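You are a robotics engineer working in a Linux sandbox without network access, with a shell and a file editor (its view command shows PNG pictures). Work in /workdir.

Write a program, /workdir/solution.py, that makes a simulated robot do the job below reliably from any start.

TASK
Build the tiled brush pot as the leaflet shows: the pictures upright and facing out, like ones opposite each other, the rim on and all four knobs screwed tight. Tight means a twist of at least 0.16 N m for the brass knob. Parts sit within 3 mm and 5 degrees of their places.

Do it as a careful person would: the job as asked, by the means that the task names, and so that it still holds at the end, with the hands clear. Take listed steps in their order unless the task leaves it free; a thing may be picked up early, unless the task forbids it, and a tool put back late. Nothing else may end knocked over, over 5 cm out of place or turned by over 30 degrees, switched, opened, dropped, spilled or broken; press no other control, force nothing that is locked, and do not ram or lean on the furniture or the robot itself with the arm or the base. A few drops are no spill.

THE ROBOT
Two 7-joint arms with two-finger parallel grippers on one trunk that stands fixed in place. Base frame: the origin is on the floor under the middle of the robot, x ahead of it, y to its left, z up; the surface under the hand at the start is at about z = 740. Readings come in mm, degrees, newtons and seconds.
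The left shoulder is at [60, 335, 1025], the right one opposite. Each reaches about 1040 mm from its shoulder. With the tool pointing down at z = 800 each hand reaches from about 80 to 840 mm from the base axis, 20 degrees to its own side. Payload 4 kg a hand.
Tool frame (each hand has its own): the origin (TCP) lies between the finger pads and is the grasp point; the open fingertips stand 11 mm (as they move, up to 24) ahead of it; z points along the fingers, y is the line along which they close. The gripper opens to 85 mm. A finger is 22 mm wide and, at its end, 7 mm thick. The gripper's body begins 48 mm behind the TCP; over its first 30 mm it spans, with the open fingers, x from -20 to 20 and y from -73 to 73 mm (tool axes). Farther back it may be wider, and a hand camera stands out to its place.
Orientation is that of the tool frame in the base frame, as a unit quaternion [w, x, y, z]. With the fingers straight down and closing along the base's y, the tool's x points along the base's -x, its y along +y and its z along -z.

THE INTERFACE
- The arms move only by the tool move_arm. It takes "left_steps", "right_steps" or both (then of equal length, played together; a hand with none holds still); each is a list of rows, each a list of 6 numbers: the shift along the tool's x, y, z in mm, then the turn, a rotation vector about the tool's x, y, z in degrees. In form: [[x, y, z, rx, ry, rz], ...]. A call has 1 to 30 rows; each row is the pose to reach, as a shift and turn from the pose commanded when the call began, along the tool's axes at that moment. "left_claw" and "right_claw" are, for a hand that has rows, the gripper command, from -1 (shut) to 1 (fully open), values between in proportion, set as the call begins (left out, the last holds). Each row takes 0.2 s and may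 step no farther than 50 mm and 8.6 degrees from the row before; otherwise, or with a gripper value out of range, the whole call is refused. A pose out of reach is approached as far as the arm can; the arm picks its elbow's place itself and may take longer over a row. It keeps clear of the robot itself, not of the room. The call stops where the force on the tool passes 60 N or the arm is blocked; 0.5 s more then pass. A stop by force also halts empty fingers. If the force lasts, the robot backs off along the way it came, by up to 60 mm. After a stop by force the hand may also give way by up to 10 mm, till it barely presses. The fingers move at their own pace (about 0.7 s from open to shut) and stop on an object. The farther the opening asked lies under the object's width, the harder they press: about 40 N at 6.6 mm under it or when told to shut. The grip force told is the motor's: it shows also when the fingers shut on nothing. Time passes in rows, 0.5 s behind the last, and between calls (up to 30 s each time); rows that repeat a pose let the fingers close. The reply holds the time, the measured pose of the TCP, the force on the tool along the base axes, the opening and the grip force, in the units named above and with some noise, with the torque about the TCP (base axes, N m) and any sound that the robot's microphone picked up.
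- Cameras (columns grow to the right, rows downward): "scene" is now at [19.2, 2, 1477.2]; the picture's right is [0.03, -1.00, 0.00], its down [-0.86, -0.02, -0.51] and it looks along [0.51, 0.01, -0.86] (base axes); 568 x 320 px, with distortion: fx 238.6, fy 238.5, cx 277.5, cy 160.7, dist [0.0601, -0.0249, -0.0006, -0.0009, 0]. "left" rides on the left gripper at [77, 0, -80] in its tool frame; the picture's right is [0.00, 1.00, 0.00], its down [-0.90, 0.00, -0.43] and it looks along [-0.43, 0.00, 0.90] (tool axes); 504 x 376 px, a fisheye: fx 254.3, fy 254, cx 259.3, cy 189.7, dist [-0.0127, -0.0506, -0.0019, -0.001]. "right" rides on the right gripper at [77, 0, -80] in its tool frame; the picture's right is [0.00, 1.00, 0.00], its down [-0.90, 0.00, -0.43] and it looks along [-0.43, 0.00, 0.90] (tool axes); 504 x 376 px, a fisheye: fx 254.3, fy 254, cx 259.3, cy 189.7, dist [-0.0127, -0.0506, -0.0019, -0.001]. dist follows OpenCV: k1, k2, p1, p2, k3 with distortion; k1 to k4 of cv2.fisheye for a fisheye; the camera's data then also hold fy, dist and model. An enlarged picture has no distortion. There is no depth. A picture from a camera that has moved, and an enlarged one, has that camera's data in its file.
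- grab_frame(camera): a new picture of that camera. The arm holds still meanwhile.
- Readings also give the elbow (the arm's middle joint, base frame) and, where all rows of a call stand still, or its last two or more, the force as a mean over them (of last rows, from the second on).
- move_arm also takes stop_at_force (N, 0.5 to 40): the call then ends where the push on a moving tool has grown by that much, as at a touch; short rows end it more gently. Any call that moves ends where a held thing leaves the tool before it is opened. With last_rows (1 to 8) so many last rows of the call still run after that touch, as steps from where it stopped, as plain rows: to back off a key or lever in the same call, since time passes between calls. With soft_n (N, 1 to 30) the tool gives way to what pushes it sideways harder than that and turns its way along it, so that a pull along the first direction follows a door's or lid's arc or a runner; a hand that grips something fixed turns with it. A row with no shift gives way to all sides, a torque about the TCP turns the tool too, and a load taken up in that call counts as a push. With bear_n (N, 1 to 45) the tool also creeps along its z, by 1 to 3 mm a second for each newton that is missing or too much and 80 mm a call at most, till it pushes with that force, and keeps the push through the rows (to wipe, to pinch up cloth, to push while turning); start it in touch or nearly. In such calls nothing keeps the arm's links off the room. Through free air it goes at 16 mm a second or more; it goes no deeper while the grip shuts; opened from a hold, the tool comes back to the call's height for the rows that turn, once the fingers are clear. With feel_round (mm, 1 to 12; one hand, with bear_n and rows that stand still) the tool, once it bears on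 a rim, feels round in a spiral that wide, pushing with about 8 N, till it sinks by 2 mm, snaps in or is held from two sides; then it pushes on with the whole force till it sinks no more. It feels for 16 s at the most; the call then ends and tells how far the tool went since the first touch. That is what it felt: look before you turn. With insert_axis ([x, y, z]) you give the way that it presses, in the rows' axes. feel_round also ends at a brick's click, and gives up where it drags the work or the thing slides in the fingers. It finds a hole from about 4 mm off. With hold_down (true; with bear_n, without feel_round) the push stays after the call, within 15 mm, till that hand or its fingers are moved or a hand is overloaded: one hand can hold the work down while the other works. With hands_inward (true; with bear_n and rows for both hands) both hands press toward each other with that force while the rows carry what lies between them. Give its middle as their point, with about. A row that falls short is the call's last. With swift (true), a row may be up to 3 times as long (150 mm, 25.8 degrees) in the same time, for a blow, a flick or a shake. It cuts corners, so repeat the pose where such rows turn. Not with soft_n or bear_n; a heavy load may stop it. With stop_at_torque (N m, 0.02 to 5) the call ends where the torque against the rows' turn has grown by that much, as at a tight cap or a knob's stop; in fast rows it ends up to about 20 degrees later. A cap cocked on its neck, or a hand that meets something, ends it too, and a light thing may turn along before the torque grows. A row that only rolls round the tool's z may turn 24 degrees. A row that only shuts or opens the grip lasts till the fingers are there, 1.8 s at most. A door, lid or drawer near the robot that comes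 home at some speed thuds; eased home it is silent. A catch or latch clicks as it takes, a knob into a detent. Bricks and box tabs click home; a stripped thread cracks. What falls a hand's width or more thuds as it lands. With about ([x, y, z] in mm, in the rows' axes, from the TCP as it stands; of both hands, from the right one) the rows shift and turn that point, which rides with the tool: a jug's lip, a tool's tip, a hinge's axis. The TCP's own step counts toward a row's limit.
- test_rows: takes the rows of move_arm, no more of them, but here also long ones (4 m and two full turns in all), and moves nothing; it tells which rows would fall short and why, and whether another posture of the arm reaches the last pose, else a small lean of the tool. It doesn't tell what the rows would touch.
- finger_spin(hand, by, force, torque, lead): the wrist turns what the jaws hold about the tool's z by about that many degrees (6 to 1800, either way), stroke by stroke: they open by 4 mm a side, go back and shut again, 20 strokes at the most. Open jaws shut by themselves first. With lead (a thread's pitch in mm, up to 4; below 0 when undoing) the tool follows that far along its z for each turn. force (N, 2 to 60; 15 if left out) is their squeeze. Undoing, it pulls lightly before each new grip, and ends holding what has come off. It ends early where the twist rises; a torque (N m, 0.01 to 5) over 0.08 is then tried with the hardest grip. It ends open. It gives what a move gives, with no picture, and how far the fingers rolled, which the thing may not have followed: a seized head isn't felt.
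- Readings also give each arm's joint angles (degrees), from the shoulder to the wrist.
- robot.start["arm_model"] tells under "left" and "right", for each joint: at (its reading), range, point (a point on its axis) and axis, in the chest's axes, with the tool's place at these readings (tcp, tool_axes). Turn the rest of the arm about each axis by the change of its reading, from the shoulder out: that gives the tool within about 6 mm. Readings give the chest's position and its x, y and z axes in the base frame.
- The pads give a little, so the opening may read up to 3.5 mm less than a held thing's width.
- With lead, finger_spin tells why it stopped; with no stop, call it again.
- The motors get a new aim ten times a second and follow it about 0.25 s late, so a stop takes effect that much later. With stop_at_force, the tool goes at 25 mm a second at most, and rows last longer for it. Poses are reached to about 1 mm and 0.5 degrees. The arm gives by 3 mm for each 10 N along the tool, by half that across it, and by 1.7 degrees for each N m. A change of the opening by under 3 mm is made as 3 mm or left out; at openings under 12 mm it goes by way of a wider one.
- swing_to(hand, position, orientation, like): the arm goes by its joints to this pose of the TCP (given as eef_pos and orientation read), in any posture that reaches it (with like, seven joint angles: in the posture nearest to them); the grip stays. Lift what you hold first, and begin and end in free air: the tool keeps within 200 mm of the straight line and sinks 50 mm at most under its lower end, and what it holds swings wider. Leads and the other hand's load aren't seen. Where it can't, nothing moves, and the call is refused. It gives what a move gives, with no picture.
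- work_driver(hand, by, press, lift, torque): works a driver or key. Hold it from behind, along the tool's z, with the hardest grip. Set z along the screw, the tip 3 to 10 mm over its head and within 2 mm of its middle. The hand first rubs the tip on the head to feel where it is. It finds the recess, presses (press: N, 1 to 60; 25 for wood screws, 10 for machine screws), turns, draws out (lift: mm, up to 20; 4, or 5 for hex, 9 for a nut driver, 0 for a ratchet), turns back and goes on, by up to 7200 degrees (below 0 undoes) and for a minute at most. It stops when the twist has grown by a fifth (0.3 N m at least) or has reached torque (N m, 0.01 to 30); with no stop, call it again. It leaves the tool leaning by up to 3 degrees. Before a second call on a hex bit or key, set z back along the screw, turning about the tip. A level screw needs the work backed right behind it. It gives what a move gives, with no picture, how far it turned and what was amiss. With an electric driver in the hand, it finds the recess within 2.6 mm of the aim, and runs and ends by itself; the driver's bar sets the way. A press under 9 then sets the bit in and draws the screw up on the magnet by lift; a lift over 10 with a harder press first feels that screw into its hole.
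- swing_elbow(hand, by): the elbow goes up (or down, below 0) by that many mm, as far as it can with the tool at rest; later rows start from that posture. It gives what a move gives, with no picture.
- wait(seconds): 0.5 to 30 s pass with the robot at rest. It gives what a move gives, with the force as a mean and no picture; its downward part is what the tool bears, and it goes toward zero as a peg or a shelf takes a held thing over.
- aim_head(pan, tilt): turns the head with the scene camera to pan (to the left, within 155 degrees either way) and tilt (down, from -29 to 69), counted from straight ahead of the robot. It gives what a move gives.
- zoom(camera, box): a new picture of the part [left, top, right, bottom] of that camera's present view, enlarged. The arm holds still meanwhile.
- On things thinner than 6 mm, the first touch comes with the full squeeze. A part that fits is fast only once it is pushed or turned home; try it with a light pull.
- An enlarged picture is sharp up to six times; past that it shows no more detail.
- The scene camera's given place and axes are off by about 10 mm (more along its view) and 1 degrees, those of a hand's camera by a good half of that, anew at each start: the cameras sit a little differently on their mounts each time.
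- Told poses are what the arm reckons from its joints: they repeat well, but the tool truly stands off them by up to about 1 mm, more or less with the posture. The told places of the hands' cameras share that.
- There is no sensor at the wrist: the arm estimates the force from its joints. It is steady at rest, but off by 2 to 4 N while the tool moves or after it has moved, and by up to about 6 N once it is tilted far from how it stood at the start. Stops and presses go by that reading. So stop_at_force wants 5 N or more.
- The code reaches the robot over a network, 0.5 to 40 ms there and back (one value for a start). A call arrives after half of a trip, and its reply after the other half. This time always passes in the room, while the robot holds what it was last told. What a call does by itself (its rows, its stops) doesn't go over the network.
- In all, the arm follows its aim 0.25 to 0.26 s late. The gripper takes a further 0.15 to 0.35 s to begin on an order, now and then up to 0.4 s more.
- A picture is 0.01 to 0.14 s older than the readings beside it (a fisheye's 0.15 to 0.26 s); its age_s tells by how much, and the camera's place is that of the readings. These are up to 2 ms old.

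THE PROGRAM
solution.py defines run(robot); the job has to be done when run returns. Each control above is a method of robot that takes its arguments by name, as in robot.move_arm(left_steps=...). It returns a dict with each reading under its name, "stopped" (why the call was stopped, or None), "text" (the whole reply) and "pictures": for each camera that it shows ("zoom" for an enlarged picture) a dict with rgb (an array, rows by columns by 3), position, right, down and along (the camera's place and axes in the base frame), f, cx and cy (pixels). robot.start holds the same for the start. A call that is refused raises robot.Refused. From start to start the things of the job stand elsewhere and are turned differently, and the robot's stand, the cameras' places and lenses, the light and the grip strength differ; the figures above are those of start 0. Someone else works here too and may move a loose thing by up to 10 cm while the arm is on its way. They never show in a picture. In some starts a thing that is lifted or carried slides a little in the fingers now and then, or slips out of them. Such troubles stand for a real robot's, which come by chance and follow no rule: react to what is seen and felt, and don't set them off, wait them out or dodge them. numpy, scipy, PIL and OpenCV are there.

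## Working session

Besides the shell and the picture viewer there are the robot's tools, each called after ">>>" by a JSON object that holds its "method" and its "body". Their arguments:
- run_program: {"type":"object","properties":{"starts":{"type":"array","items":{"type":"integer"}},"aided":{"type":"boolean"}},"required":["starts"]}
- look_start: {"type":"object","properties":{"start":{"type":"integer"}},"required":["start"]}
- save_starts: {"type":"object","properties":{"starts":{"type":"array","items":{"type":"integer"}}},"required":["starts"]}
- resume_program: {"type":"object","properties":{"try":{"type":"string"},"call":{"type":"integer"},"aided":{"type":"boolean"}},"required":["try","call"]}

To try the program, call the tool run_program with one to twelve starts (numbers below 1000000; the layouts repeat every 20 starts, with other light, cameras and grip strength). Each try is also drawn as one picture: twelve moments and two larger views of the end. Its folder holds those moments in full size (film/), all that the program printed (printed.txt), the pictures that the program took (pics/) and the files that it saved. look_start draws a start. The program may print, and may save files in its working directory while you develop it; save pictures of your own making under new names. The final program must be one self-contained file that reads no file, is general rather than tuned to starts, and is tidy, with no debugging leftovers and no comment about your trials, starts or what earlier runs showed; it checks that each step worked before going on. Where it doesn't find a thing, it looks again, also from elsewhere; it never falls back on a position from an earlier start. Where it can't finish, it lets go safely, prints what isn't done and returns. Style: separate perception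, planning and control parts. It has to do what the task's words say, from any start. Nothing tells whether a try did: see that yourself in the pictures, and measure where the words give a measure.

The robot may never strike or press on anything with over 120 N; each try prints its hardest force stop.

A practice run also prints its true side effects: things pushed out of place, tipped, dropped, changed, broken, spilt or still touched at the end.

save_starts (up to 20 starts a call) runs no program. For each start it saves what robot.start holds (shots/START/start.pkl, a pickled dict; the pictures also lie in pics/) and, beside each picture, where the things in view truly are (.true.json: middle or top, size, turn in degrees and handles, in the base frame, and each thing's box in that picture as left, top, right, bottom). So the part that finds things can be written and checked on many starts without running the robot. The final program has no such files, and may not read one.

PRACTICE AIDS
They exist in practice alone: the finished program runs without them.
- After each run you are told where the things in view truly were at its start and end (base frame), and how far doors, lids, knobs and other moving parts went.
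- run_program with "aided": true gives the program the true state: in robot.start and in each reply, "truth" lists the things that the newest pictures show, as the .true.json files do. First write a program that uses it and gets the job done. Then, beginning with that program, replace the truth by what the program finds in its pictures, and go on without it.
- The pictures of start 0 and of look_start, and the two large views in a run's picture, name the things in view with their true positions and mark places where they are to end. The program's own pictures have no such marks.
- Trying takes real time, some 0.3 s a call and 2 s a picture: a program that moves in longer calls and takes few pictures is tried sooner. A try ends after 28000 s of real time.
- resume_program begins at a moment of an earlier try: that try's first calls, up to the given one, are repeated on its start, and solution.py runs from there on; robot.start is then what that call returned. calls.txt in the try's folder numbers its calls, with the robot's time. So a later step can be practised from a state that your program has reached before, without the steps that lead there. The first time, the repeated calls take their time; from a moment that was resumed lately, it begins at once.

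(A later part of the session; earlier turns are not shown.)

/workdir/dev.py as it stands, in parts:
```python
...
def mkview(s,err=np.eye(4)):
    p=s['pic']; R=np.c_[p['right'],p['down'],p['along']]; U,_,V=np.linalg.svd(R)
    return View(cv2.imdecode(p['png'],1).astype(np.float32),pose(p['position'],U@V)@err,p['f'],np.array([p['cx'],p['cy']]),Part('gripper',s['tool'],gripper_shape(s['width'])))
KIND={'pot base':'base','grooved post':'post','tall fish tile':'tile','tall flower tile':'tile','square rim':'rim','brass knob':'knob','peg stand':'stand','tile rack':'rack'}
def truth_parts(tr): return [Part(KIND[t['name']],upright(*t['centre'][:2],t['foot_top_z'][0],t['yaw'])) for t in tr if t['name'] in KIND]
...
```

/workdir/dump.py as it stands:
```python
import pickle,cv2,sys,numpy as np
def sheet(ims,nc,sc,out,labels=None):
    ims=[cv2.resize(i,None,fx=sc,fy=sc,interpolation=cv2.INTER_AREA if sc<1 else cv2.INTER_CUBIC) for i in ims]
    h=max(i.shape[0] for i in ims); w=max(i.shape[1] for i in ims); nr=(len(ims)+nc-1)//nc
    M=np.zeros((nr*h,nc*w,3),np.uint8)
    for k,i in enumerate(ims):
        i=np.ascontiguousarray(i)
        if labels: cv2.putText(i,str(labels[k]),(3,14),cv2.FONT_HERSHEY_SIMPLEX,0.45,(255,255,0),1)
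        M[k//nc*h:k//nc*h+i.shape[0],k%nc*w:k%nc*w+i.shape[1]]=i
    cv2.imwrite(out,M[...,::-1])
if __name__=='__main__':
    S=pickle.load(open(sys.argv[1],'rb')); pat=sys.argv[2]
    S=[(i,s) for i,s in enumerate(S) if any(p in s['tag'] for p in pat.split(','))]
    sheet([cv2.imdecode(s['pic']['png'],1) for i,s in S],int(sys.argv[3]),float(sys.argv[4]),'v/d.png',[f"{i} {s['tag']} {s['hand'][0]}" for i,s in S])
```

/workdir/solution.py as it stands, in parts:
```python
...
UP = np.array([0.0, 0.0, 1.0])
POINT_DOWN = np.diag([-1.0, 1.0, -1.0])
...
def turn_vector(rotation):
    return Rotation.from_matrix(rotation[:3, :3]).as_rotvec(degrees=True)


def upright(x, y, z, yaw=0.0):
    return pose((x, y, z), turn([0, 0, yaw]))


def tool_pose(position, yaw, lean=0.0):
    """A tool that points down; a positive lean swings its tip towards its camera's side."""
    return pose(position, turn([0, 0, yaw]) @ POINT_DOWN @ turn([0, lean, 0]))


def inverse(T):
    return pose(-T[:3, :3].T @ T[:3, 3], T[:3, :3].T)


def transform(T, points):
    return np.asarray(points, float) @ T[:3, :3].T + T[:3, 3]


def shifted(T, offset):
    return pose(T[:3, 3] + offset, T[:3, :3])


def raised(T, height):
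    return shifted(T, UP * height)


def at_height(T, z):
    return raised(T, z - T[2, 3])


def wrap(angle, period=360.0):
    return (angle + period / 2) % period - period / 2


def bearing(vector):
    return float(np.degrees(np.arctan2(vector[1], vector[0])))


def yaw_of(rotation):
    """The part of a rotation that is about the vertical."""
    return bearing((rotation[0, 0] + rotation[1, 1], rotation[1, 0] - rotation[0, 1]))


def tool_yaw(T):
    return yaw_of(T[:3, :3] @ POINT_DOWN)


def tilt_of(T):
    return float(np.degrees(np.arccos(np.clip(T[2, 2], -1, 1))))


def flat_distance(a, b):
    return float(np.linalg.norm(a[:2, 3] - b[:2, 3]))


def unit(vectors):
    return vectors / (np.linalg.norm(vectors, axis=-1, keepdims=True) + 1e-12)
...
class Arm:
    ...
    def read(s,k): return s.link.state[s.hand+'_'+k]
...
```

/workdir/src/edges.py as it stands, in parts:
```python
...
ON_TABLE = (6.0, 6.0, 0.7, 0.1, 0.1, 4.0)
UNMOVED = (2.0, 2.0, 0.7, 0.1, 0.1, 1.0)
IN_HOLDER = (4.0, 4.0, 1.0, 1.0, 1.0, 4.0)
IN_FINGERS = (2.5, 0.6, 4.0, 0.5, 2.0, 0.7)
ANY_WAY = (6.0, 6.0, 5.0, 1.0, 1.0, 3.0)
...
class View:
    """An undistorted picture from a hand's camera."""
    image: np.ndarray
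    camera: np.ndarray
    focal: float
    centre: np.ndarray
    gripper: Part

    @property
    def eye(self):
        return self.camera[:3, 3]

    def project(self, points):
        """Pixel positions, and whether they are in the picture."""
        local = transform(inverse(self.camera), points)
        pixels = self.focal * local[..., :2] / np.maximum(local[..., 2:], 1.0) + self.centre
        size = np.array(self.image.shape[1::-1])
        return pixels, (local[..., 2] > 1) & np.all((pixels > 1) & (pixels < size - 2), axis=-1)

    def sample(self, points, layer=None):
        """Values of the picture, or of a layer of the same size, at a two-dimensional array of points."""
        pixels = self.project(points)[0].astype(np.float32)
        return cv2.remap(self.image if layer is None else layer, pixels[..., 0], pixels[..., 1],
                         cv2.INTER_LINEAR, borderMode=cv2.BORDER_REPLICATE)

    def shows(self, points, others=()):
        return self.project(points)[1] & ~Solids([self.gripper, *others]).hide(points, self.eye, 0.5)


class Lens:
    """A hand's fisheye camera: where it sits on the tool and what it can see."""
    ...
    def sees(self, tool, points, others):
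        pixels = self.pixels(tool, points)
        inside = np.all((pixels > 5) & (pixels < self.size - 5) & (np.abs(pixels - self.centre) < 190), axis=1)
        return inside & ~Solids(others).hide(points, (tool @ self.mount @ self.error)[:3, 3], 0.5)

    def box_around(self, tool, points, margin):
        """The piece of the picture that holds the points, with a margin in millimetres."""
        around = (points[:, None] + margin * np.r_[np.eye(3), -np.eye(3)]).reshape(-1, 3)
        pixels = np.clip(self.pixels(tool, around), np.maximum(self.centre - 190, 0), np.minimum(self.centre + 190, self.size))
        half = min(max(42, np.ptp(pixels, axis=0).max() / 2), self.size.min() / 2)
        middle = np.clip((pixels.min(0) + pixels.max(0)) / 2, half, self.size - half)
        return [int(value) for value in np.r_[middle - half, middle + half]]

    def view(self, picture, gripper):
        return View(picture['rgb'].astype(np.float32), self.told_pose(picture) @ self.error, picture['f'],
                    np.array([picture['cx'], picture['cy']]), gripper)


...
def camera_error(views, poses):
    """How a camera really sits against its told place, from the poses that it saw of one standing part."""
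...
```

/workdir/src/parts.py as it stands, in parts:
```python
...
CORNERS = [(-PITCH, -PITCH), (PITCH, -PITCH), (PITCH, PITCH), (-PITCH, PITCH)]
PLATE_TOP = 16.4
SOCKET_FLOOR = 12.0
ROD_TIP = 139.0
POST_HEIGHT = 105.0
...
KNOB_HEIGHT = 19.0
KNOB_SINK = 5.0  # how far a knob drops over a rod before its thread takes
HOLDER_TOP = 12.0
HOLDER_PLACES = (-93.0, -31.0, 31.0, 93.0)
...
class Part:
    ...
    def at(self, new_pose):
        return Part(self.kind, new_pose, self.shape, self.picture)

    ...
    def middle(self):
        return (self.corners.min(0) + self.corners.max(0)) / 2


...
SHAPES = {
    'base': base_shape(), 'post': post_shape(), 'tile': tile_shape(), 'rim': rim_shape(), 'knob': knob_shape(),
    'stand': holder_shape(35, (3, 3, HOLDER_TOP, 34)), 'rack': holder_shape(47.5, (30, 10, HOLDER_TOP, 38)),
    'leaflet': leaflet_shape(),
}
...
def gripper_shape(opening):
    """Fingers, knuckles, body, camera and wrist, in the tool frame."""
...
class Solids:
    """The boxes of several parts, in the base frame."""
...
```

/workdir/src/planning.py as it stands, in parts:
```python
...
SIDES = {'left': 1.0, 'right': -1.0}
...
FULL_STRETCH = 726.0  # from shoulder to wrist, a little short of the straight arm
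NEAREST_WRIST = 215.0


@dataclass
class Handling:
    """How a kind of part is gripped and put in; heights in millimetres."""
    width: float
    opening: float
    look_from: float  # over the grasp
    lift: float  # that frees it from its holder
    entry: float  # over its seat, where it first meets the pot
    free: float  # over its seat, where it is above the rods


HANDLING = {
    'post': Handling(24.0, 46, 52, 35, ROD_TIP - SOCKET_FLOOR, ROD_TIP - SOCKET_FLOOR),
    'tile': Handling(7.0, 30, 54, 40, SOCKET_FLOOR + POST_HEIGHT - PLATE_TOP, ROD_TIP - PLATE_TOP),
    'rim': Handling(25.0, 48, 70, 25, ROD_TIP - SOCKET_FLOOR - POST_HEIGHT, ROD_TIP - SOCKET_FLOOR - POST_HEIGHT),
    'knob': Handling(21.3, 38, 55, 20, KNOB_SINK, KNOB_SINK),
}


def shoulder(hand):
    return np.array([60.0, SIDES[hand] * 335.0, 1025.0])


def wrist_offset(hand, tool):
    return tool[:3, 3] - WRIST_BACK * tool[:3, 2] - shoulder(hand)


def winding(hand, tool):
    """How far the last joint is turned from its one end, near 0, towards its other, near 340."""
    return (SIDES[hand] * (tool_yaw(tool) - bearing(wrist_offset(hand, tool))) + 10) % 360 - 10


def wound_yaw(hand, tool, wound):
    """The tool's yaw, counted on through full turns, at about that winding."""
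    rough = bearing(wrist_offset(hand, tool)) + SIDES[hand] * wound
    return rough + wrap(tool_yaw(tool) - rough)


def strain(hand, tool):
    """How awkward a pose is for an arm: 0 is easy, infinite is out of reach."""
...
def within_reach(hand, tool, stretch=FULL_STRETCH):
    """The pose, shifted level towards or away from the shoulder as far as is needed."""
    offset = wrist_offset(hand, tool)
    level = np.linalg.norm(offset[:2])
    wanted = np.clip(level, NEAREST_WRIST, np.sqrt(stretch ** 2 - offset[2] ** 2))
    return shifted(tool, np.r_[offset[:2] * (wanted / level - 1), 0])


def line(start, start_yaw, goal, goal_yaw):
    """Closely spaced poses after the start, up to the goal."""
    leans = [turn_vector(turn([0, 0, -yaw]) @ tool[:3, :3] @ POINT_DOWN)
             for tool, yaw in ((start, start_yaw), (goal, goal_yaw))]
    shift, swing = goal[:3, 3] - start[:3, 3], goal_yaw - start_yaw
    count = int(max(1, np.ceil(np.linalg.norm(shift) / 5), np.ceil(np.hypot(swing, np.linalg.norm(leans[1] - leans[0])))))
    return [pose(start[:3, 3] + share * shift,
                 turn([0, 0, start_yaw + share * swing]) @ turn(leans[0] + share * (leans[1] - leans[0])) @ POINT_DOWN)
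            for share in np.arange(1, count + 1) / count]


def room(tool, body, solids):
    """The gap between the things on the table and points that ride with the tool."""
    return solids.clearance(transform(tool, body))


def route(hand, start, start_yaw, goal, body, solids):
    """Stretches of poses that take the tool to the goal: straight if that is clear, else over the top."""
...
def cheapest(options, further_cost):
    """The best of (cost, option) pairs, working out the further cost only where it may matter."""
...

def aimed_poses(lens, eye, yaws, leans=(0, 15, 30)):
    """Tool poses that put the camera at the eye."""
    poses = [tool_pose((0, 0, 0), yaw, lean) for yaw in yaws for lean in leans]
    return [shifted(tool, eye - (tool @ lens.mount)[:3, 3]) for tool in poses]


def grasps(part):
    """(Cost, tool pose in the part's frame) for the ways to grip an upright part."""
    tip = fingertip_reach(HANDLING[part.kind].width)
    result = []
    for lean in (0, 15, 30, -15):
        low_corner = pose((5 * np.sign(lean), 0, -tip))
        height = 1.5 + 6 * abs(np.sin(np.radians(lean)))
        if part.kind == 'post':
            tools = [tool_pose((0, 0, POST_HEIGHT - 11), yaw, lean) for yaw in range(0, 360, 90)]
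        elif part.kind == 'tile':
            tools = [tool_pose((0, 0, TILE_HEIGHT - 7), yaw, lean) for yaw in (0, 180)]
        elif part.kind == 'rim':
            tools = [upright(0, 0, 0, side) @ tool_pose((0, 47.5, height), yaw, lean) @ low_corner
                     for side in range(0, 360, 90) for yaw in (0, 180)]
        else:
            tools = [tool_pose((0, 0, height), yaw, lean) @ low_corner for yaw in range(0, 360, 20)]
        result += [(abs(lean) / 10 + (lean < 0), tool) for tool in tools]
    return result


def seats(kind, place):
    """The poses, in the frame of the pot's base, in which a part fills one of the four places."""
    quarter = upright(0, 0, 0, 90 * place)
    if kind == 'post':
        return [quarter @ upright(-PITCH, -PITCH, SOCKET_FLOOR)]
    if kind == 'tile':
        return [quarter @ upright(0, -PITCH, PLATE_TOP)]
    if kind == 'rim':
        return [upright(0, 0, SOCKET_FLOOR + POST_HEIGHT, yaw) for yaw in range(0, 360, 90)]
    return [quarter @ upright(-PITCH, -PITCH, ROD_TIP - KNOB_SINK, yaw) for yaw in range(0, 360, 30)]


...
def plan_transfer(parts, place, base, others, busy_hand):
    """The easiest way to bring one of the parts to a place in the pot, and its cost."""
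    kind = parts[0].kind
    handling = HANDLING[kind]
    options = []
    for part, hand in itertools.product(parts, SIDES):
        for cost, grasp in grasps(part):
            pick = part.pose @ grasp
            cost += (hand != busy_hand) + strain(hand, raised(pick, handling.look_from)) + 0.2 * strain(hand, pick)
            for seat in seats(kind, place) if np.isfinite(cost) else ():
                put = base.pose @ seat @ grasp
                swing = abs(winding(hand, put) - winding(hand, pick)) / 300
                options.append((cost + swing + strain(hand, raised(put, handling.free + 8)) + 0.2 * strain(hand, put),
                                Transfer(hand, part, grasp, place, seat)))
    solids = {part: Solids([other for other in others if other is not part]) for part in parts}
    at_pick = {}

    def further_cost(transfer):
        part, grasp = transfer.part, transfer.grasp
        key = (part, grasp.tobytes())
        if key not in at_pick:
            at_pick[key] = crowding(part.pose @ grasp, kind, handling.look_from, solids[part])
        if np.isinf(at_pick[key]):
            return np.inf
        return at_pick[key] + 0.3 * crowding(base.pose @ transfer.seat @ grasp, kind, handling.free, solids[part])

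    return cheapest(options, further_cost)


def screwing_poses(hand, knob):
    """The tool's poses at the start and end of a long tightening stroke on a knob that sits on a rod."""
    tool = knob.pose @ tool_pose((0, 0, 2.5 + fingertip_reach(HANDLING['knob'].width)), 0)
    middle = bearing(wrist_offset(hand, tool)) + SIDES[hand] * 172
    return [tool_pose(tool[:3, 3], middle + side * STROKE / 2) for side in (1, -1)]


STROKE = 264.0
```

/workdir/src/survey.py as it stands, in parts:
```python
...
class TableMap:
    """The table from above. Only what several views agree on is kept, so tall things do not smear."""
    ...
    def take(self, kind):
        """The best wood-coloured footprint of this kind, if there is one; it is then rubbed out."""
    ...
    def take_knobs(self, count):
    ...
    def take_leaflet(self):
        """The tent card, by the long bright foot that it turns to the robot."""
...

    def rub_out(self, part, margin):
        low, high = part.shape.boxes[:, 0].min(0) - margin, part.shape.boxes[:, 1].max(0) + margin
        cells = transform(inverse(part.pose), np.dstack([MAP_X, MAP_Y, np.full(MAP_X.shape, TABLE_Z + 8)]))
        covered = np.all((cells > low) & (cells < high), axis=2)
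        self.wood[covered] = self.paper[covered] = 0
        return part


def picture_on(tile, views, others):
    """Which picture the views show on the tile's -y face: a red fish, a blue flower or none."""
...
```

```bash
cd /workdir; python - <<'E'
import re
p=open('src/planning.py').read()
p=p.replace('''NEAREST_WRIST = 215.0
''','''NEAREST_WRIST = 215.0
CRUISE_Z = 1085.0  # the hand is over everything on the table here
STROKE = 264.0  # of the wrist, in screwing
''').replace('''


STROKE = 264.0
''','\n')
p=p.replace('''def line(start, start_yaw, goal, goal_yaw):''','''def line(start, start_yaw, goal, goal_yaw, spacing=4.0):''').replace("np.linalg.norm(shift) / 5)","np.linalg.norm(shift) / spacing)")
p=p.replace('''def room(tool, body, solids):''','''def rows_along(path, step, swing):
    """Poses on a closely spaced path that lie a step or a swing apart, with shorter steps at both ends."""
    moves = [inverse(one) @ other for one, other in zip(path, path[1:])]
    lengths = np.cumsum([0] + [max(np.linalg.norm(move[:3, 3]) / step, np.linalg.norm(turn_vector(move)) / swing)
                               for move in moves])
    count = int(np.ceil(lengths[-1])) if lengths[-1] > 1 else 0
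    return [path[i] for i in np.searchsorted(lengths, (np.arange(count) + 0.5) * lengths[-1] / max(count, 1))] + path[-1:]


def room(tool, body, solids):''')
a=p.index('def aimed_poses'); b=p.index('def grasps')
p=p[:a]+'''def rest_pose(hand):
    return tool_pose((330, SIDES[hand] * 520, CRUISE_Z), SIDES[hand] * 70)


def survey_poses(hand):
    """High poses from which a hand's camera covers its half of the table."""
    places = [np.array([x, SIDES[hand] * y, CRUISE_Z]) for x, y in ((450, 380), (620, 330), (600, 60), (440, 60))]
    return [tool_pose(place, bearing(place - shoulder(hand)) + SIDES[hand] * 20) for place in places]


def circling_poses(hand, base):
    """Poses from which the camera sees the pot's base from all round."""
    above = transform(base.pose, UP * 205)
    poses = []
    for wound, lean, ahead in ((20, 0, -15), (100, 0, 25), (180, 20, 25), (260, 0, -5), (325, -10, 25)):
        tool = tool_pose(above, bearing(above - shoulder(hand)) + SIDES[hand] * wound, lean)
        poses.append(within_reach(hand, at_height(tool @ pose((ahead, 0, 0)), above[2]), 712))
    return poses


def viewpoint(arms, eye, targets):
    """The arm and the pose that best show the targets from about the eye."""
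    options = []
    for arm, yaw, lean in itertools.product(arms, range(0, 360, 15), (0, 15, -15)):
        tool = tool_pose((0, 0, 0), yaw, lean)
        wanted = shifted(tool, eye - (tool @ arm.lens.mount)[:3, 3])
        tool = within_reach(arm.hand, wanted, 700)
        options.append((strain(arm.hand, tool) + abs(lean) / 30 + flat_distance(tool, wanted) / 30, (arm, tool)))

    def unseen(option):
        arm, tool = option
        return 20 * np.mean(~arm.lens.sees(tool, targets, arm.occluders(tool)))

    return cheapest(options, unseen)[1]


def sighting_pose(arm, hover, base):
    """A pose near the hover from which the nearest rods' tips show past the gripper and its load."""
    tips = transform(base.pose, [(x, y, ROD_TIP) for x, y in CORNERS])
    needed = 1 + 2 * (np.linalg.norm((tips - arm.carried(hover)[0].middle)[:, :2], axis=1) < 55)
    back = -unit(hover[:3, 0] * (1, 1, 0))
    options = [within_reach(arm.hand, shifted(hover, back * distance), 722) for distance in (0, 20, 40, 60)]
    return max(options, key=lambda tool: needed @ arm.lens.sees(tool, tips, arm.occluders(tool)))


'''+p[b:]
open('src/planning.py','w').write(p)

e=open('src/edges.py').read()
e=e.replace("    gripper: Part\n","    hand: list  # the gripper and its load\n").replace("Solids([self.gripper, *others])","Solids([*self.hand, *others])")
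e=e.replace("def view(self, picture, gripper):","def view(self, picture, hand):").replace("picture['cy']]), gripper)","picture['cy']]), hand)")
open('src/edges.py','w').write(e)
d=open('dev.py').read().replace("Part('gripper',s['tool'],gripper_shape(s['width'])))","[Part('gripper',s['tool'],gripper_shape(s['width']))])")
open('dev.py','w').write(d)
E
cat > src/control.py <<'E'


# ======================================================================================
# Control: moving one arm, gripping and taking pictures
# ======================================================================================

ROWS_PER_CALL = 28
ROW_SWING = 7.4
ROW_ROLL = 12.0


class Mishap(Exception):
    """A step did not go as planned; the table has to be looked at anew."""


class Link:
    """The robot and its newest readings."""

    def __init__(self, robot):
        self.robot = robot
        self.readings = robot.start

    def call(self, name, **arguments):
        try:
            reply = getattr(self.robot, name)(**arguments)
        except self.robot.Refused as refusal:
            raise Mishap(f'{name} was refused: {refusal}') from refusal
        if 'left_eef_pos' in reply:
            self.readings = reply
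        return reply


class Arm:
    def __init__(self, link, hand):
        self.link, self.hand = link, hand
        self.lens = Lens(link.readings['pictures'][hand], self.pose)
        self.load = None  # the held part, posed in the tool frame

    def reading(self, name):
        return self.link.readings[f'{self.hand}_{name}']

    @property
    def pose(self):
        w, x, y, z = self.reading('orientation')
        return pose(self.reading('eef_pos'), Rotation.from_quat([x, y, z, w]).as_matrix())

    @property
    def yaw(self):
        return wound_yaw(self.hand, self.pose, 180 - self.reading('joint angles')[6])

    @property
    def opening(self):
        return self.reading('grip_width')

    def gripper(self, tool=None):
        return Part('gripper', self.pose if tool is None else tool, gripper_shape(round(self.opening)))

    def carried(self, tool=None):
        """The held part in the base frame, as a list of one or none."""
        return [self.load.at((self.pose if tool is None else tool) @ self.load.pose)] if self.load else []

    def occluders(self, tool=None):
        return [self.gripper(tool), *self.carried(tool)]

    @property
    def body(self):
        """Points on the gripper and its load, in the tool frame."""
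        return np.concatenate([transform(part.pose, part.shape.skin) for part in self.occluders(np.eye(4))])

    def send(self, poses, **options):
        """One call through the poses; tells why it was stopped, if it was."""
        steps = [inverse(self.pose) @ tool for tool in poses]
        rows = [[float(value) for value in np.r_[step[:3, 3], turn_vector(step)]] for step in steps]
        stopped = self.link.call('move_arm', **{f'{self.hand}_steps': rows}, **options)['stopped']
        if self.load and self.opening < HANDLING[self.load.kind].width - 4.5:
            kind, self.load = self.load.kind, None
            raise Mishap(f'the {kind} slipped out of the fingers')
        return stopped

    def follow(self, path, step, still=0, **options):
        """Go along closely spaced poses, in as many calls as that takes."""
        rows = rows_along([self.pose, *path], step, ROW_SWING)
        size = int(np.ceil(len(rows) / np.ceil(len(rows) / ROWS_PER_CALL)))
        for first in range(0, len(rows), size):
            pause = rows[-1:] * still if first + size >= len(rows) else []
            stopped = self.send(rows[first:first + size] + pause, **options)
            if stopped:
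                return stopped
        return None

    def glide(self, goal, step=20.0, still=0, **options):
        """A straight move."""
        path = line(self.pose, self.yaw, goal, self.yaw + wrap(tool_yaw(goal) - self.yaw), step / 4)
        return self.follow(path, step, still, **options)

    def feel_to(self, goal, force, step):
        """A slow straight move that ends at a touch; tells whether there was one.

        The force reading drifts as the arm moves, so a touch counts only if the tool then gets no farther.
        """
        for _ in range(6):
            before = self.pose
            if not self.glide(goal, step, stop_at_force=force):
                return False
            if self.miss(before)[0] < 1.5:
                break
            step = 2.0 if self.reading('force')[2] > force / 2 else step
            if self.reading('force')[2] > 2 * force:
                break
        return True

    def miss(self, goal):
        off = inverse(goal) @ self.pose
        return float(np.linalg.norm(off[:3, 3])), float(np.linalg.norm(turn_vector(off)))

    def travel(self, goal, solids, still=2):
        """A move through free air, over whatever is in the way."""
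        stretches = route(self.hand, self.pose, self.yaw, goal, self.body, solids)
        if stretches is None:
            raise Mishap(f'there is no clear way for the {self.hand} arm')
        for stretch in stretches:
            sinks = self.pose[2, 3] - stretch[-1][2, 3] > 2 * flat_distance(self.pose, stretch[-1])
            stopped = self.follow(stretch, 25.0 if sinks else 42.0, still if stretch is stretches[-1] else 0)
            distance, angle = self.miss(stretch[-1])
            if stopped or distance > 8 or angle > 4:
                raise Mishap(f'the {self.hand} arm did not arrive: {stopped or "out of reach"}')

    def home_in(self, goal, point):
        """Come down on a pose till a point that rides with the tool is right over its place."""
        for _ in range(4):
            self.glide(goal, step=10.0)
            if np.linalg.norm((transform(self.pose, point) - transform(goal, point))[:2]) < 0.5:
                return

    def set_opening(self, width):
        if abs(width - self.opening) > 3:
            self.send([self.pose], **{f'{self.hand}_claw': float(np.clip(width / 42.5 - 1, -1, 1))})

    def release(self, width):
        self.load = None
        self.set_opening(width)

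    def roll(self, goal, degrees, **options):
        """Turn about the tool's own axis, by about that much, while drifting to the goal."""
        path = line(self.pose, self.yaw, goal, self.yaw + degrees + wrap(tool_yaw(goal) - self.yaw - degrees))
        return self.send(rows_along([self.pose, *path], 10.0, ROW_ROLL), **options)

    def spin(self, degrees, torque):
        """Let the wrist tighten what is between the fingers; tells whether it reached the torque."""
        reply = self.link.call('finger_spin', hand=self.hand, by=degrees, torque=torque, lead=1.0)
        return 'torque' in (reply['stopped'] or '')

    @property
    def is_contorted(self):
        joints = self.reading('joint angles')
        return abs(joints[0]) > 105 or abs(joints[2]) > 125 or abs(joints[4]) > 120 or joints[5] < 0

    def swing(self, goal):
        """Go by the joints to a pose in free air, arriving with the elbow up."""
        x, y, z, w = Rotation.from_matrix(goal[:3, :3]).as_quat()
        like = [-bearing(wrist_offset(self.hand, goal)), 20, 0, 90, 0, 70, 180 - winding(self.hand, goal)]
        self.link.call('swing_to', hand=self.hand, position=goal[:3, 3].tolist(),
                       orientation=[float(value) for value in (w, x, y, z)], like=[float(value) for value in like])

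    def snap(self, box, occluders):
        return self.lens.view(self.link.call('zoom', camera=self.hand, box=box)['pictures']['zoom'], occluders)

    def picture_of(self, parts, margin, occluders):
        points = np.concatenate([transform(part.pose, part.shape.points) for part in parts])
        seen = self.lens.sees(self.pose, points, occluders)
        return self.snap(self.lens.box_around(self.pose, points[seen] if seen.any() else points, margin), occluders)

    def look_at(self, parts, margin):
        """An enlarged picture of what the gripper and its load leave in sight of the parts."""
        return self.picture_of(parts, margin, self.occluders())

    def check_load(self):
        """See how the held part lies in the fingers now."""
        view = self.picture_of(self.carried(), 10, [self.gripper()])
        seen = match(self.carried(), [view], IN_FINGERS, frame=self.pose)
        if seen.found:
            self.load = self.load.at(inverse(self.pose) @ seen.motion @ self.pose @ self.load.pose)
        return seen.found
E
cat > src/job.py <<'E'


# ======================================================================================
# The job, 1: keeping track of the table
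# ======================================================================================

KIT = {'post': 4, 'tile': 4, 'rim': 1, 'knob': 4}
SURVEY_BOX = [110, 0, 410, 270]


class Bench:
    """The two arms and what they have seen of the table."""

    def __init__(self, robot):
        link = Link(robot)
        self.arms = {hand: Arm(link, hand) for hand in SIDES}
        self.calibrated = set()
        self.active = None
        self.base = None
        self.mounted = {}  # by kind and place; posed in the frame of the pot's base
        self.fixtures, self.loose = [], []

    @property
    def pot(self):
        if self.base is None:
            return []
        return [self.base, *(part.at(self.base.pose @ part.pose) for part in self.mounted.values())]

    def surroundings(self, without=None):
        return [part for part in self.fixtures + self.loose if part is not without]

    def things(self, without=None):
        return self.surroundings(without) + self.pot

    def missing(self, kind):
        """How many parts of a kind are neither in the pot, nor in a hand, nor seen on the table."""
        known = [*self.mounted.values(), *self.loose, *(arm.load for arm in self.arms.values() if arm.load)]
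        return KIT[kind] - sum(part.kind == kind for part in known)

    def go(self, arm, goal, still=2):
        """Move one arm through free air, with the other one out of the way."""
        for other in self.arms.values():
            if other is not arm or other.is_contorted:
                self.park(other)
        self.active = arm.hand
        arm.travel(goal, Solids(self.things()), still)

    def park(self, arm):
        goal = rest_pose(arm.hand)
        if arm.is_contorted:
            arm.glide(within_reach(arm.hand, at_height(arm.pose, CRUISE_Z + 60 * bool(arm.load))))
            arm.swing(at_height(goal, arm.pose[2, 3]))
        if arm.miss(goal)[0] > 10:
            arm.travel(goal, Solids(self.things()), still=0)

    def take_stock(self):
        """Look over the whole table and find everything anew."""
        views = {hand: self.survey(self.arms[hand]) for hand in sorted(SIDES, key=lambda hand: hand != self.active)}
        every_view = sum(views.values(), [])
        self.find_layout(every_view)
        for hand in reversed(views):
            if hand not in self.calibrated:
                self.calibrate(self.arms[hand], views[hand])
        for part in self.surroundings():
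            if part.kind != 'leaflet':
                part.pose = match([part], every_view, ON_TABLE).motion @ part.pose
        for holder, kind in (('rack', 'tile'), ('stand', 'post')):
            for fixture in self.fixtures:
                if fixture.kind == holder and self.missing(kind):
                    self.inspect(fixture, kind)
        for knob in TableMap(every_view, self.things()).without(self.things()).take_knobs(self.missing('knob')):
            self.loose.append(knob.at(match([knob], every_view, ON_TABLE).motion @ knob.pose))

    def survey(self, arm):
        views = []
        for tool in survey_poses(arm.hand):
            self.go(arm, tool)
            views.append(arm.snap(SURVEY_BOX, arm.occluders()))
        return views

    def find_layout(self, views):
        """The pot and the other large things."""
        table = TableMap(views)
        if not (self.base and self.follow_pot(views)):
            base = table.take('base')
            if base is None:
                raise Mishap('the base of the pot is not to be seen')
            quarters = round((yaw_of(self.base.pose) - yaw_of(base.pose)) / 90) if self.base else 0
            self.base = base.at(base.pose @ upright(0, 0, 0, 90 * quarters))
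            if not self.follow_pot(views):
                raise Mishap('the pot is not clearly to be seen')
        table.without([self.base])
        self.fixtures, self.loose = list(filter(None, [table.take('stand'), table.take('rack')])), []
        if self.missing('rim'):
            self.loose += filter(None, [table.take('rim')])
        self.fixtures += filter(None, [table.take_leaflet()])

    def follow_pot(self, views):
        """Bring the pot's place up to date; tells whether the views show it near where it was."""
        whole = match(self.pot, views, ON_TABLE, self.surroundings())
        if whole.found:
            self.base.pose = whole.motion @ self.base.pose
            alone = match([self.base], views, UNMOVED, self.things()[:-len(self.pot)] + self.pot[1:])
            if alone.found:
                self.base.pose = alone.motion @ self.base.pose
        return whole.found

    def calibrate(self, arm, earlier_views):
        """Learn how the hand's camera sits on its mount, by viewing the base from all round."""
        views, poses = [], []
        for tool in circling_poses(arm.hand, self.base):
            self.go(arm, tool)
            view = arm.look_at([self.base], 12)
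            seen = match([self.base], [view], ANY_WAY, self.surroundings())
            if seen.found:
                views.append(view)
                poses.append(seen.motion @ self.base.pose)
        if len(views) < 4:
            raise Mishap('the base of the pot is not where it was')
        error, base_pose, misfit = camera_error(views, poses)
        if misfit > 1.5:
            raise Mishap('the views of the base do not agree')
        arm.lens.error, self.base.pose = error, base_pose
        self.calibrated.add(arm.hand)
        for view in earlier_views:
            view.camera = view.camera @ error

    def inspect(self, holder, kind):
        """Find out what stands in a holder, looking from its near end and, if need be, from its far end."""
        open_places = [Part(kind, holder.pose @ upright(0, y, HOLDER_TOP)) for y in HOLDER_PLACES]
        row = list(open_places)
        for eye in sorted(transform(holder.pose, [(0, -150, 330), (0, 150, 330)]), key=lambda eye: eye[0]):
            arm, tool = viewpoint(self.arms.values(), eye, np.concatenate([part.corners for part in open_places]))
            self.go(arm, tool)
            for expected in list(open_places):
                others = [holder, *(part for part in row if part is not expected)]
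                part = identify(expected, arm.look_at([expected], 8), others)
                if part:
                    self.loose.append(part)
                    open_places.remove(expected)
                if not self.missing(kind):
                    return


# ======================================================================================
# The job, 2: building the pot
# ======================================================================================

TOUCH = 6.0
SEATED = 1.5
NUDGES = [(0, 0, 0), (1, 0, 0), (-1, 0, 0), (0, 1.2, 1), (0, -1.2, -1), (1.8, 0, -1), (-1.8, 0, 1)]


class Builder:
    def __init__(self, robot):
        self.bench = Bench(robot)
        self.tight = set()

    def steps_left(self):
        """What the leaflet still asks for, in its order: each entry is a kind, a picture and the places open to it."""
        mounted = self.bench.mounted

        def free(kind, places):
            return [place for place in places if (kind, place) not in mounted]

        fish_sides = {place % 2 for (_, place), part in mounted.items() if part.picture == 'fish'} or {0, 1}
        steps = [('post', None, free('post', range(4))),
                 ('tile', 'fish', free('tile', [place for place in range(4) if place % 2 in fish_sides])),
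                 ('tile', 'flower', free('tile', [place for place in range(4) if place % 2 not in fish_sides])),
                 ('rim', None, free('rim', [0])),
                 ('twist', None, [place for place in range(4) if ('knob', place) in mounted and place not in self.tight]),
                 ('knob', None, free('knob', range(4)))]
        return [step for step in steps if step[2]]

    def do_step(self, kind, picture, places):
        bench = self.bench
        holding = [arm for arm in bench.arms.values() if arm.load]
        if kind == 'twist':
            self.screw(places[0])
        elif holding:
            self.mount(holding[0], *plan_seat(holding[0], places, bench.base))
        else:
            parts = [part for part in bench.loose if (part.kind, part.picture) == (kind, picture)]
            if not parts:
                raise Mishap(f'no {picture or kind} part is to be seen')
            plans = [plan_transfer(parts, place, bench.base, bench.things(), bench.active) for place in places]
            plans = [plan for plan in plans if plan[1]]
            if not plans:
                raise Mishap(f'no {kind} can be brought to the pot')
            transfer = max(plans, key=lambda plan: plan[0])[1]
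            if self.pick(transfer):
                self.mount(bench.arms[transfer.hand], transfer.place, transfer.seat)

    def pick(self, transfer):
        """Take a part; tells False if a close look shows it so different that the plan must be made anew."""
        bench, arm, part = self.bench, self.bench.arms[transfer.hand], transfer.part
        handling = HANDLING[part.kind]
        arm.set_opening(handling.opening)
        bench.go(arm, raised(part.pose @ transfer.grasp, handling.look_from))
        seen = locate(part, arm.look_at([part], 12), bench.things(without=part))
        if seen is None:
            raise Mishap(f'the {part.kind} is not where it was')
        turned, part.pose = abs(yaw_of(inverse(part.pose) @ seen)) > 20, seen
        if turned:
            return False
        goal = part.pose @ transfer.grasp
        arm.glide(raised(goal, handling.look_from - 15))
        if arm.feel_to(goal, 8.0, 5.0) and arm.miss(goal)[0] > 3:
            arm.glide(raised(goal, handling.look_from))
            raise Mishap(f'the fingers met something on the way to the {part.kind}')
        arm.set_opening(0)
        if abs(arm.opening - handling.width) > 2:
            arm.set_opening(handling.opening)
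            arm.glide(raised(goal, handling.look_from))
            raise Mishap(f'the fingers did not shut on the {part.kind}')
        bench.loose.remove(part)
        arm.load = part.at(centred_in_fingers(inverse(arm.pose) @ part.pose, transfer.grasp))
        arm.glide(raised(arm.pose, handling.lift), step=12.0)
        return True

    def sight(self, arm, seat):
        """Look at the pot and at the held part; gives the tool's pose with the part in its seat."""
        bench, handling = self.bench, HANDLING[arm.load.kind]
        hover = raised(bench.base.pose @ seat @ inverse(arm.load.pose), handling.hover)
        bench.go(arm, sighting_pose(arm, hover, bench.base))
        if not bench.follow_pot([arm.look_at(bench.pot, 10)]):
            raise Mishap('the pot is not where it was')
        arm.check_load()
        return bench.base.pose @ seat @ inverse(arm.load.pose)

    def mount(self, arm, place, seat):
        """Put the held part in its seat, let go and see that it is there."""
        bench, part = self.bench, arm.load
        handling = HANDLING[part.kind]
        for _ in range(3):
            goal = self.sight(arm, seat)
            arm.glide(raised(goal, handling.hover))
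            if self.lower(arm, bench.base.pose @ seat):
                break
            arm.glide(raised(goal, handling.hover), step=12.0)
        else:
            raise Mishap(f'the {part.kind} does not go into its seat')
        arm.release(handling.opening)
        bench.mounted[part.kind, place] = part.at(seat)
        if part.kind != 'knob':
            arm.glide(raised(arm.pose, handling.look_from), still=2)
            placed = bench.pot[-1]
            seen = match([placed], [arm.look_at([placed], 10)], IN_HOLDER, bench.things()[:-1])
            if not seen.found:
                raise Mishap(f'the {part.kind} is not to be seen in its seat')

    @staticmethod
    def lower(arm, seat):
        """Lower the held part into a seat, trying a little aside where it catches; tells whether it got home."""
        handling = HANDLING[arm.load.kind]
        height = handling.entry + 3
        for x, y, yaw in NUDGES:
            goal = seat @ upright(x, y, 0, yaw) @ inverse(arm.load.pose)
            arm.home_in(raised(goal, height), arm.load.pose[:3, 3])
            stages = [(height - 10, 2.0), (9, 5.0), (-5, 2.0)]
            touched = any(arm.feel_to(raised(goal, level), TOUCH, step)
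                          for level, step in stages if -5 <= level < arm.pose[2, 3] - goal[2, 3] - 1)
            gap = arm.carried()[0].pose[2, 3] - seat[2, 3]
            if touched and abs(gap) < SEATED:
                return True
            if gap < 0:
                return False
            height = gap + 4
            arm.glide(raised(arm.pose, 5))
        return False

    def screw(self, place):
        """Run a knob down its rod and tighten it."""
        bench, handling = self.bench, HANDLING['knob']
        knob = bench.mounted['knob', place]
        arm, (start, end) = plan_screwing(bench.arms.values(), knob.at(bench.base.pose @ knob.pose), bench.active)
        if arm.hand == bench.active:
            arm.glide(raised(arm.pose, 30))
        arm.set_opening(handling.opening)
        bench.go(arm, raised(start, handling.look_from))
        view = arm.look_at(bench.pot, 10)
        if not bench.follow_pot([view]):
            raise Mishap('the pot is not where it was')
        placed = knob.at(bench.base.pose @ knob.pose)
        seen = match([placed], [arm.look_at([placed], 10)], IN_HOLDER)
        if not seen.found:
            del bench.mounted['knob', place]
            raise Mishap('the knob is not on its rod')
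        start, end = screwing_poses(arm.hand, placed)
        arm.glide(raised(start, 15))
        arm.home_in(start, np.zeros(3))
        fed = 0.0
        for _ in range(6):
            arm.set_opening(0)
            fed += STROKE / 360
            stopped = arm.roll(raised(end, -fed), -STROKE, stop_at_torque=0.3)
            arm.set_opening(handling.opening - 6)
            arm.roll(raised(start, -fed), wound_yaw(arm.hand, start, winding(arm.hand, start)) - arm.yaw)
            if stopped:
                break
        for _ in range(8):
            if arm.spin(140, 0.06):
                break
        else:
            raise Mishap('the knob does not come tight')
        arm.spin(40, 0.28)
        arm.set_opening(handling.opening)
        arm.glide(raised(arm.pose, handling.look_from), still=2)
        knob.pose = raised(knob.pose, -KNOB_SINK)
        self.tight.add(place)


def run(robot):
    builder = Builder(robot)
    stale = True
    for _ in range(8):
        try:
            builder.bench.take_stock()
            while builder.steps_left():
                builder.do_step(*builder.steps_left()[0])
            break
        except Mishap as mishap:
            print(f'Looking again: {mishap}.')
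    for arm in builder.bench.arms.values():
        builder.bench.park(arm)
E
python - <<'E'
p=open('/workdir/src/planning.py').read()
p=p.replace("free: float  # over its seat, where it is above the rods","hover: float  # over its seat, where it is well above the rods")
a=p.index("HANDLING = {"); b=p.index("def shoulder")
p=p[:a]+'''HANDLING = {
    'post': Handling(24.0, 46, 52, 35, ROD_TIP - SOCKET_FLOOR, ROD_TIP - SOCKET_FLOOR + 11),
    'tile': Handling(7.0, 30, 54, 40, SOCKET_FLOOR + POST_HEIGHT - PLATE_TOP, ROD_TIP - PLATE_TOP + 11),
    'rim': Handling(25.0, 48, 70, 25, ROD_TIP - RIM_SEAT, ROD_TIP - RIM_SEAT + 15),
    'knob': Handling(21.2, 38, 55, 20, KNOB_SINK, KNOB_SINK + 22),
}


'''+p[b:]
p=p.replace("upright(0, 0, SOCKET_FLOOR + POST_HEIGHT, yaw)","upright(0, 0, RIM_SEAT, yaw)")
p=p.replace("raised(put, handling.free + 8)","raised(put, handling.hover)").replace("kind, handling.free, solids","kind, handling.hover, solids")
p=p.replace('''def screwing_poses(''','''def plan_seat(arm, places, base):
    """The easiest place and seat for a part that is in the hand already."""
    kind = arm.load.kind
    return min(((place, seat) for place in places for seat in seats(kind, place)), key=lambda option: strain(
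        arm.hand, raised(base.pose @ option[1] @ inverse(arm.load.pose), HANDLING[kind].hover)))


def centred_in_fingers(held, grasp):
    """A part's pose in the tool frame once the fingers have drawn it to their middle."""
    return shifted(held, (0, -(held @ grasp)[1, 3], 0))


def screwing_poses(''')
p+='''

def plan_screwing(arms, knob, busy_hand):
    """The arm that best reaches a knob on the pot, and its stroke."""
    strokes = [(arm, screwing_poses(arm.hand, knob)) for arm in arms]
    return min(strokes, key=lambda option: (option[0].hand != busy_hand)
               + strain(option[0].hand, raised(option[1][0], HANDLING['knob'].look_from)))
'''
open('/workdir/src/planning.py','w').write(p)
p=open('/workdir/src/parts.py').read()
p=p.replace("KNOB_SINK = 5.0","RIM_SEAT = SOCKET_FLOOR + POST_HEIGHT\nKNOB_SINK = 5.0")
open('/workdir/src/parts.py','w').write(p)
p=open('/workdir/src/survey.py').read()
p=p.replace('''    def rub_out(self, part, margin):''','''    def without(self, parts):
        for part in parts:
            self.rub_out(part, 5)
        return self

    def rub_out(self, part, margin):''')
p+='''

def locate(part, view, others):
    """The pose of a loose part near where it is expected, or None; a post may be turned by any quarter."""
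    slack = IN_HOLDER if part.kind in ('post', 'tile') else ON_TABLE
    if part.kind == 'knob':
        slack = (*slack[:5], 0.1)
    guesses = [part.pose @ upright(0, 0, 0, yaw) for yaw in range(0, 360 if part.kind == 'post' else 1, 90)]
    seen, guess = max(((match([part.at(guess)], [view], slack, others), guess) for guess in guesses),
                      key=lambda pair: pair[0].support)
    return seen.motion @ guess if seen.found else None


def identify(expected, view, others):
    """The post or tile that stands at a place in a holder, or None; a tile counts only if its picture shows."""
    found = locate(expected, view, others)
    if found is None:
        return None
    if expected.kind == 'post':
        return expected.at(found)
    for tile in (expected.at(found), expected.at(found @ upright(0, 0, 0, 180))):
        tile.picture = picture_on(tile, [view], others)
        if tile.picture:
            return tile
    return None
'''
open('/workdir/src/survey.py','w').write(p)
E
cat > src/debug.py <<'E'


# ---- development only ----
import pickle, time, traceback, sys
np.set_printoptions(precision=1, suppress=True, linewidth=200)
LOG = open('log.txt', 'w'); STATE = dict(t=0, truth=[], views=[], fits=[], link=None, n=0)
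KIND = {'pot base': 'base', 'grooved post': 'post', 'tall fish tile': 'tile', 'tall flower tile': 'tile', 'square rim': 'rim', 'brass knob': 'knob', 'peg stand': 'stand', 'tile rack': 'rack'}
def log(*a): print(f"[{STATE['n']}|{STATE['t']:.0f}]", *a, file=LOG, flush=True)
_print = print
def print(*a, **k):
    if 'file' not in k: log('PRINT', *a); a = (f"[{STATE['n']}|{STATE['t']:.0f}]",) + a
    _print(*a, **k)
_call = Link.call
def call(self, name, **k):
    r = _call(self, name, **k); STATE['n'] += 1
    STATE['t'] = self.readings['t']
    if r.get('truth'): STATE['truth'] = r['truth']
    extra = [l[:170] for l in r['text'].split('\n') if not l.startswith(('t:', 'left_', 'right_', 'chest', 'head ', 'left joints', 'right joints', 'truth')) and 'times; it has' not in l and 'changed by as much' not in l]
    hand = k.get('hand') or ('left' if 'left_steps' in k else 'right' if 'right_steps' in k else None)
    if hand:
        g = lambda n: np.array(r[f'{hand}_{n}'])
        log('     ', name[:6], hand[0], len(k.get(hand + '_steps', [])), {a: b for a, b in k.items() if 'steps' not in a and a not in ('hand', 'like', 'position', 'orientation')}, g('eef_pos'), 'F', g('force'), 'w', g('grip_width'), 'j', g('joint angles').astype(int), 'STOP' if r['stopped'] else '')
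    if extra: log('   !', name, extra)
    return r
Link.call = call
_snap = Arm.snap
def snap(self, box, occ):
    v = _snap(self, box, occ); v.id = len(STATE['views'])
    STATE['views'].append(dict(png=cv2.imencode('.jpg', v.image.astype(np.uint8), [cv2.IMWRITE_JPEG_QUALITY, 97, cv2.IMWRITE_JPEG_SAMPLING_FACTOR, cv2.IMWRITE_JPEG_SAMPLING_FACTOR_444])[1], camera=v.camera, focal=v.focal, centre=v.centre, tool=self.pose, hand=self.hand, width=self.opening,
        load=[(p.kind, p.pose) for p in occ[1:]], truth=STATE['truth'], n=STATE['n'], t=STATE['t'], ref=v))
    return v
Arm.snap = snap
_match = match
def match(parts, views, slack, others=(), frame=None, **k):
    m = _match(parts, views, slack, others, frame, **k)
    p = parts[0]; q = p.at(m.motion @ p.pose); note = ''
    ts = [t for t in STATE['truth'] if KIND.get(t['name']) == p.kind]
    if ts and len(views) == 1:
        t = min(ts, key=lambda t: np.linalg.norm(t['centre'] - q.middle)); note = f"vs truth {q.middle - t['centre']} yaw {wrap(yaw_of(q.pose) - t['yaw']):.1f}"
    who = sys._getframe(1).f_code.co_name
    log(f"  fit#{len(STATE['fits'])} {who} {p.kind}x{len(parts)} v{views[0].id}x{len(views)} s{m.support:.2f} n{m.count} d{q.middle - p.middle} r{turn_vector(m.motion)}", note)
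    STATE['fits'].append(dict(who=who, parts=[(a.kind, a.pose.copy()) for a in parts], views=[v.id for v in views], slack=slack, others=[(a.kind, a.pose.copy()) for a in others if a.kind in SHAPES], frame=frame, motion=m.motion, support=m.support))
    return m
def traced(cls, name, show=lambda *a: ''):
    f = getattr(cls, name); static = isinstance(cls.__dict__[name], staticmethod)
    def g(*a, **k):
        log('>', name, show(*a)); r = f(*a, **k); log('<', name, r if isinstance(r, (bool, np.bool_)) else ''); return r
    setattr(cls, name, staticmethod(g) if static else g)
for n in ('take_stock', 'calibrate', 'inspect'): traced(Bench, n)
traced(Builder, 'do_step', lambda s, *a: a)
traced(Builder, 'pick', lambda s, t: (t.hand, t.part.kind, t.part.pose[:3, 3], t.place, 'tilt', round(tilt_of(t.grasp @ pose(rotation=POINT_DOWN)))))
for n in ('mount', 'lower', 'screw'): traced(Builder, n)
_home = Arm.home_in
def home_in(self, goal, point):
    _home(self, goal, point); log('   homed', transform(self.pose, point) - transform(goal, point), 'ang', turn_vector(self.pose @ inverse(goal)))
Arm.home_in = home_in
_run = run
def run(robot):
    STATE['truth'] = robot.start.get('truth') or []
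    try: _run(robot)
    except Exception: log(traceback.format_exc()); _print(traceback.format_exc()[-900:])
    for v in STATE['views']: v['camera'] = v.pop('ref').camera
    pickle.dump(dict(views=STATE['views'], fits=STATE['fits']), open('dbg.pkl', 'wb'))
    _print('end t', STATE['t'], 'calls', STATE['n'], 'pictures', len(STATE['views']), 'cpu', round(time.process_time()))
E
cat > build.py <<'E'
import sys,os
mods=['head','geometry','parts','edges','survey','strays','planning','control','job']+sys.argv[1:]
open('/workdir/solution.py','w').write(''.join(open(f'/workdir/src/{m}.py').read() for m in mods if os.path.exists(f'/workdir/src/{m}.py')))
E
cp solution.py probe009.py; python build.py debug; python -m pyflakes solution.py 2>&1 | head; python -c "import solution"
```

```text
python3.13: No module named pyflakes
```

```bash
cd /workdir; cat > t8.py <<'E'
from dev import *
def layout(s):
    th={}
    for c in ['scene','left','right']:
        for t in json.load(open(f'shots/{s}/pics/000_{c}.true.json'))['things']: th[(t['name'],tuple(t['centre']))]=t
    return truth_parts(th.values())
for s in range(20):
    P=layout(s); base=[p for p in P if p.kind=='base'][0]; busy='left'; out=[]; t=time.time()
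    for kind in('post','tile','rim','knob'):
        places=[0] if kind=='rim' else list(range(4))
        while places:
            parts=[p for p in P if p.kind==kind and not getattr(p,'done',0)]
            if not parts: out.append('none'); break
            plans=[plan_transfer(parts,pl,base,P,busy) for pl in places]
            c,tr=max(plans,key=lambda p:p[0])
            if tr is None: out.append(f'{kind}:FAIL'); break
            places.remove(tr.place); tr.part.pose=base.pose@tr.seat; tr.part.done=1; busy=tr.hand
            out.append(f"{kind[0]}{tr.hand[0].upper()}{round(tilt_of(tr.grasp@pose(rotation=POINT_DOWN)))}:{c:.1f}")
    print(s,*out,round(time.time()-t))
E
python t8.py
```

```text
0 pL0:0.4 pL0:0.4 pL0:0.2 pL0:0.1 tR0:2.0 tR0:1.0 tR0:0.7 tR0:0.2 rL0:1.1 kL0:1.0 kR0:1.8 kR0:0.9 kR0:1.4 7
1 pR0:1.3 pR0:0.3 pR0:0.2 pR0:0.2 tR0:1.1 tR0:0.9 tR0:0.9 tR0:0.1 rL0:1.1 kR0:1.9 kR0:0.9 kR0:0.9 kR0:0.9 8
2 pL0:0.4 pL0:0.4 pL0:0.2 pL0:0.2 tR0:2.1 tR0:0.9 tR0:0.9 tR0:0.1 rL0:1.0 kL0:0.9 kR0:1.9 kR0:0.9 kR0:0.8 7
3 pL0:0.3 pL0:0.4 pL0:0.2 pL0:0.2 tR0:2.0 tR0:1.0 tR0:0.9 tR0:0.2 rR0:0.3 kR0:0.9 kR0:0.9 kR15:2.4 kR15:3.9 6
4 pL15:2.3 pR0:1.3 pL0:1.7 pL0:0.2 tR0:6.0 tR0:1.1 tR0:1.0 tR0:0.1 rL0:1.0 kL15:2.4 kR15:3.3 kR0:0.9 kR0:0.9 6
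5 pR0:1.3 pR0:0.3 pR0:0.3 pR0:0.2 tR0:1.1 tR0:0.9 tR0:0.8 tR0:0.2 rR0:0.2 kR0:0.9 kR0:0.9 kR0:0.8 kR0:0.8 8
6 pL0:0.3 pL0:0.3 pL0:0.3 pL0:0.3 tL0:1.4 tL0:0.6 tR0:1.8 tR0:0.2 rL0:1.1 kL0:0.9 kL15:3.3 kR0:1.9 kR0:0.8 7
7 pL0:1.6 pL0:0.3 pL0:0.3 pL0:0.2 tR0:2.1 tR0:1.0 tR0:0.8 tR0:0.2 rL0:1.1 kL0:1.7 kR0:1.9 kR0:0.9 kR15:2.4 6
8 pR15:3.1 pR15:2.1 pR0:0.3 pR0:1.6 tR15:7.4 tR0:2.8 tR0:0.7 tR0:0.9 rL0:1.3 kR15:3.4 kR15:2.4 kR0:0.9 kR15:3.3 7
9 pL15:2.5 pR0:1.5 pL0:1.8 pL0:0.4 tR0:2.1 tR0:0.9 tR0:0.9 tR0:0.1 rL0:1.1 kR0:1.9 kR0:0.9 kR0:0.9 kR0:0.9 7
10 pL0:0.3 pL0:0.4 pL0:0.2 pL0:0.2 tR0:2.1 tR0:0.8 tR0:0.9 tR0:0.1 rL0:1.1 kL0:0.9 kR0:1.9 kR0:0.8 kR0:0.8 6
11 pL15:1.9 pL0:0.4 pL0:0.4 pL0:0.2 tR0:3.8 tR0:0.9 tR0:1.0 tR0:0.1 rL0:1.1 kR0:1.9 kL0:1.9 kR0:1.9 kR0:0.9 7
12 pR15:5.6 pR30:4.0 pR0:2.7 pR15:3.8 tR15:6.0 tR0:2.2 tR0:0.8 tR0:0.2 rL15:2.7 kR15:3.4 kR15:2.3 kR0:0.9 kR0:0.9 8
13 pL15:3.0 pL0:1.4 pL0:0.8 pL0:0.2 tR15:5.3 tR0:2.2 tR0:0.9 tR0:0.1 rL0:1.1 kR15:3.3 kR0:1.3 kR0:0.9 kR15:2.3 6
14 pL0:0.4 pL0:0.4 pL0:0.2 pL0:0.1 tL0:3.8 tL0:0.5 tR0:1.7 tR0:0.2 rL0:1.0 kL0:1.1 kL15:3.0 kR0:1.9 kR15:3.4 7
15 pL0:1.1 pL0:0.4 pL0:0.2 pL0:0.1 tR0:3.1 tR0:1.6 tR0:0.8 tR0:0.2 rL0:1.1 kL0:0.9 kL0:2.9 kR0:1.9 kR0:0.9 7
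16 pL0:0.3 pL0:0.4 pL0:0.4 pL0:1.5 tR0:4.2 tR0:3.3 tR0:0.9 tR0:0.2 rL0:1.1 kL0:0.9 kL0:0.9 kL0:0.9 kL0:0.8 10
17 pR0:1.9 pR0:1.3 pR15:2.1 pL0:1.6 tR0:2.5 tR0:0.9 tR0:1.0 tR0:0.1 rL0:1.2 kR0:1.8 kR0:0.9 kR0:0.8 kR0:0.9 8
18 pL0:0.4 pL0:0.4 pL0:0.2 pL0:0.1 tL0:1.7 tL0:0.9 tL0:1.0 tR0:1.2 rL0:1.1 kL15:2.3 kR0:1.9 kR0:0.9 kR15:2.3 6
19 pR15:2.7 pR0:0.4 pR0:0.4 pR0:0.1 tR0:1.8 tR0:1.1 tR0:0.8 tR0:0.2 rR0:1.4 kR0:2.0 kR0:0.9 kR0:0.9 kR0:0.9 8
```

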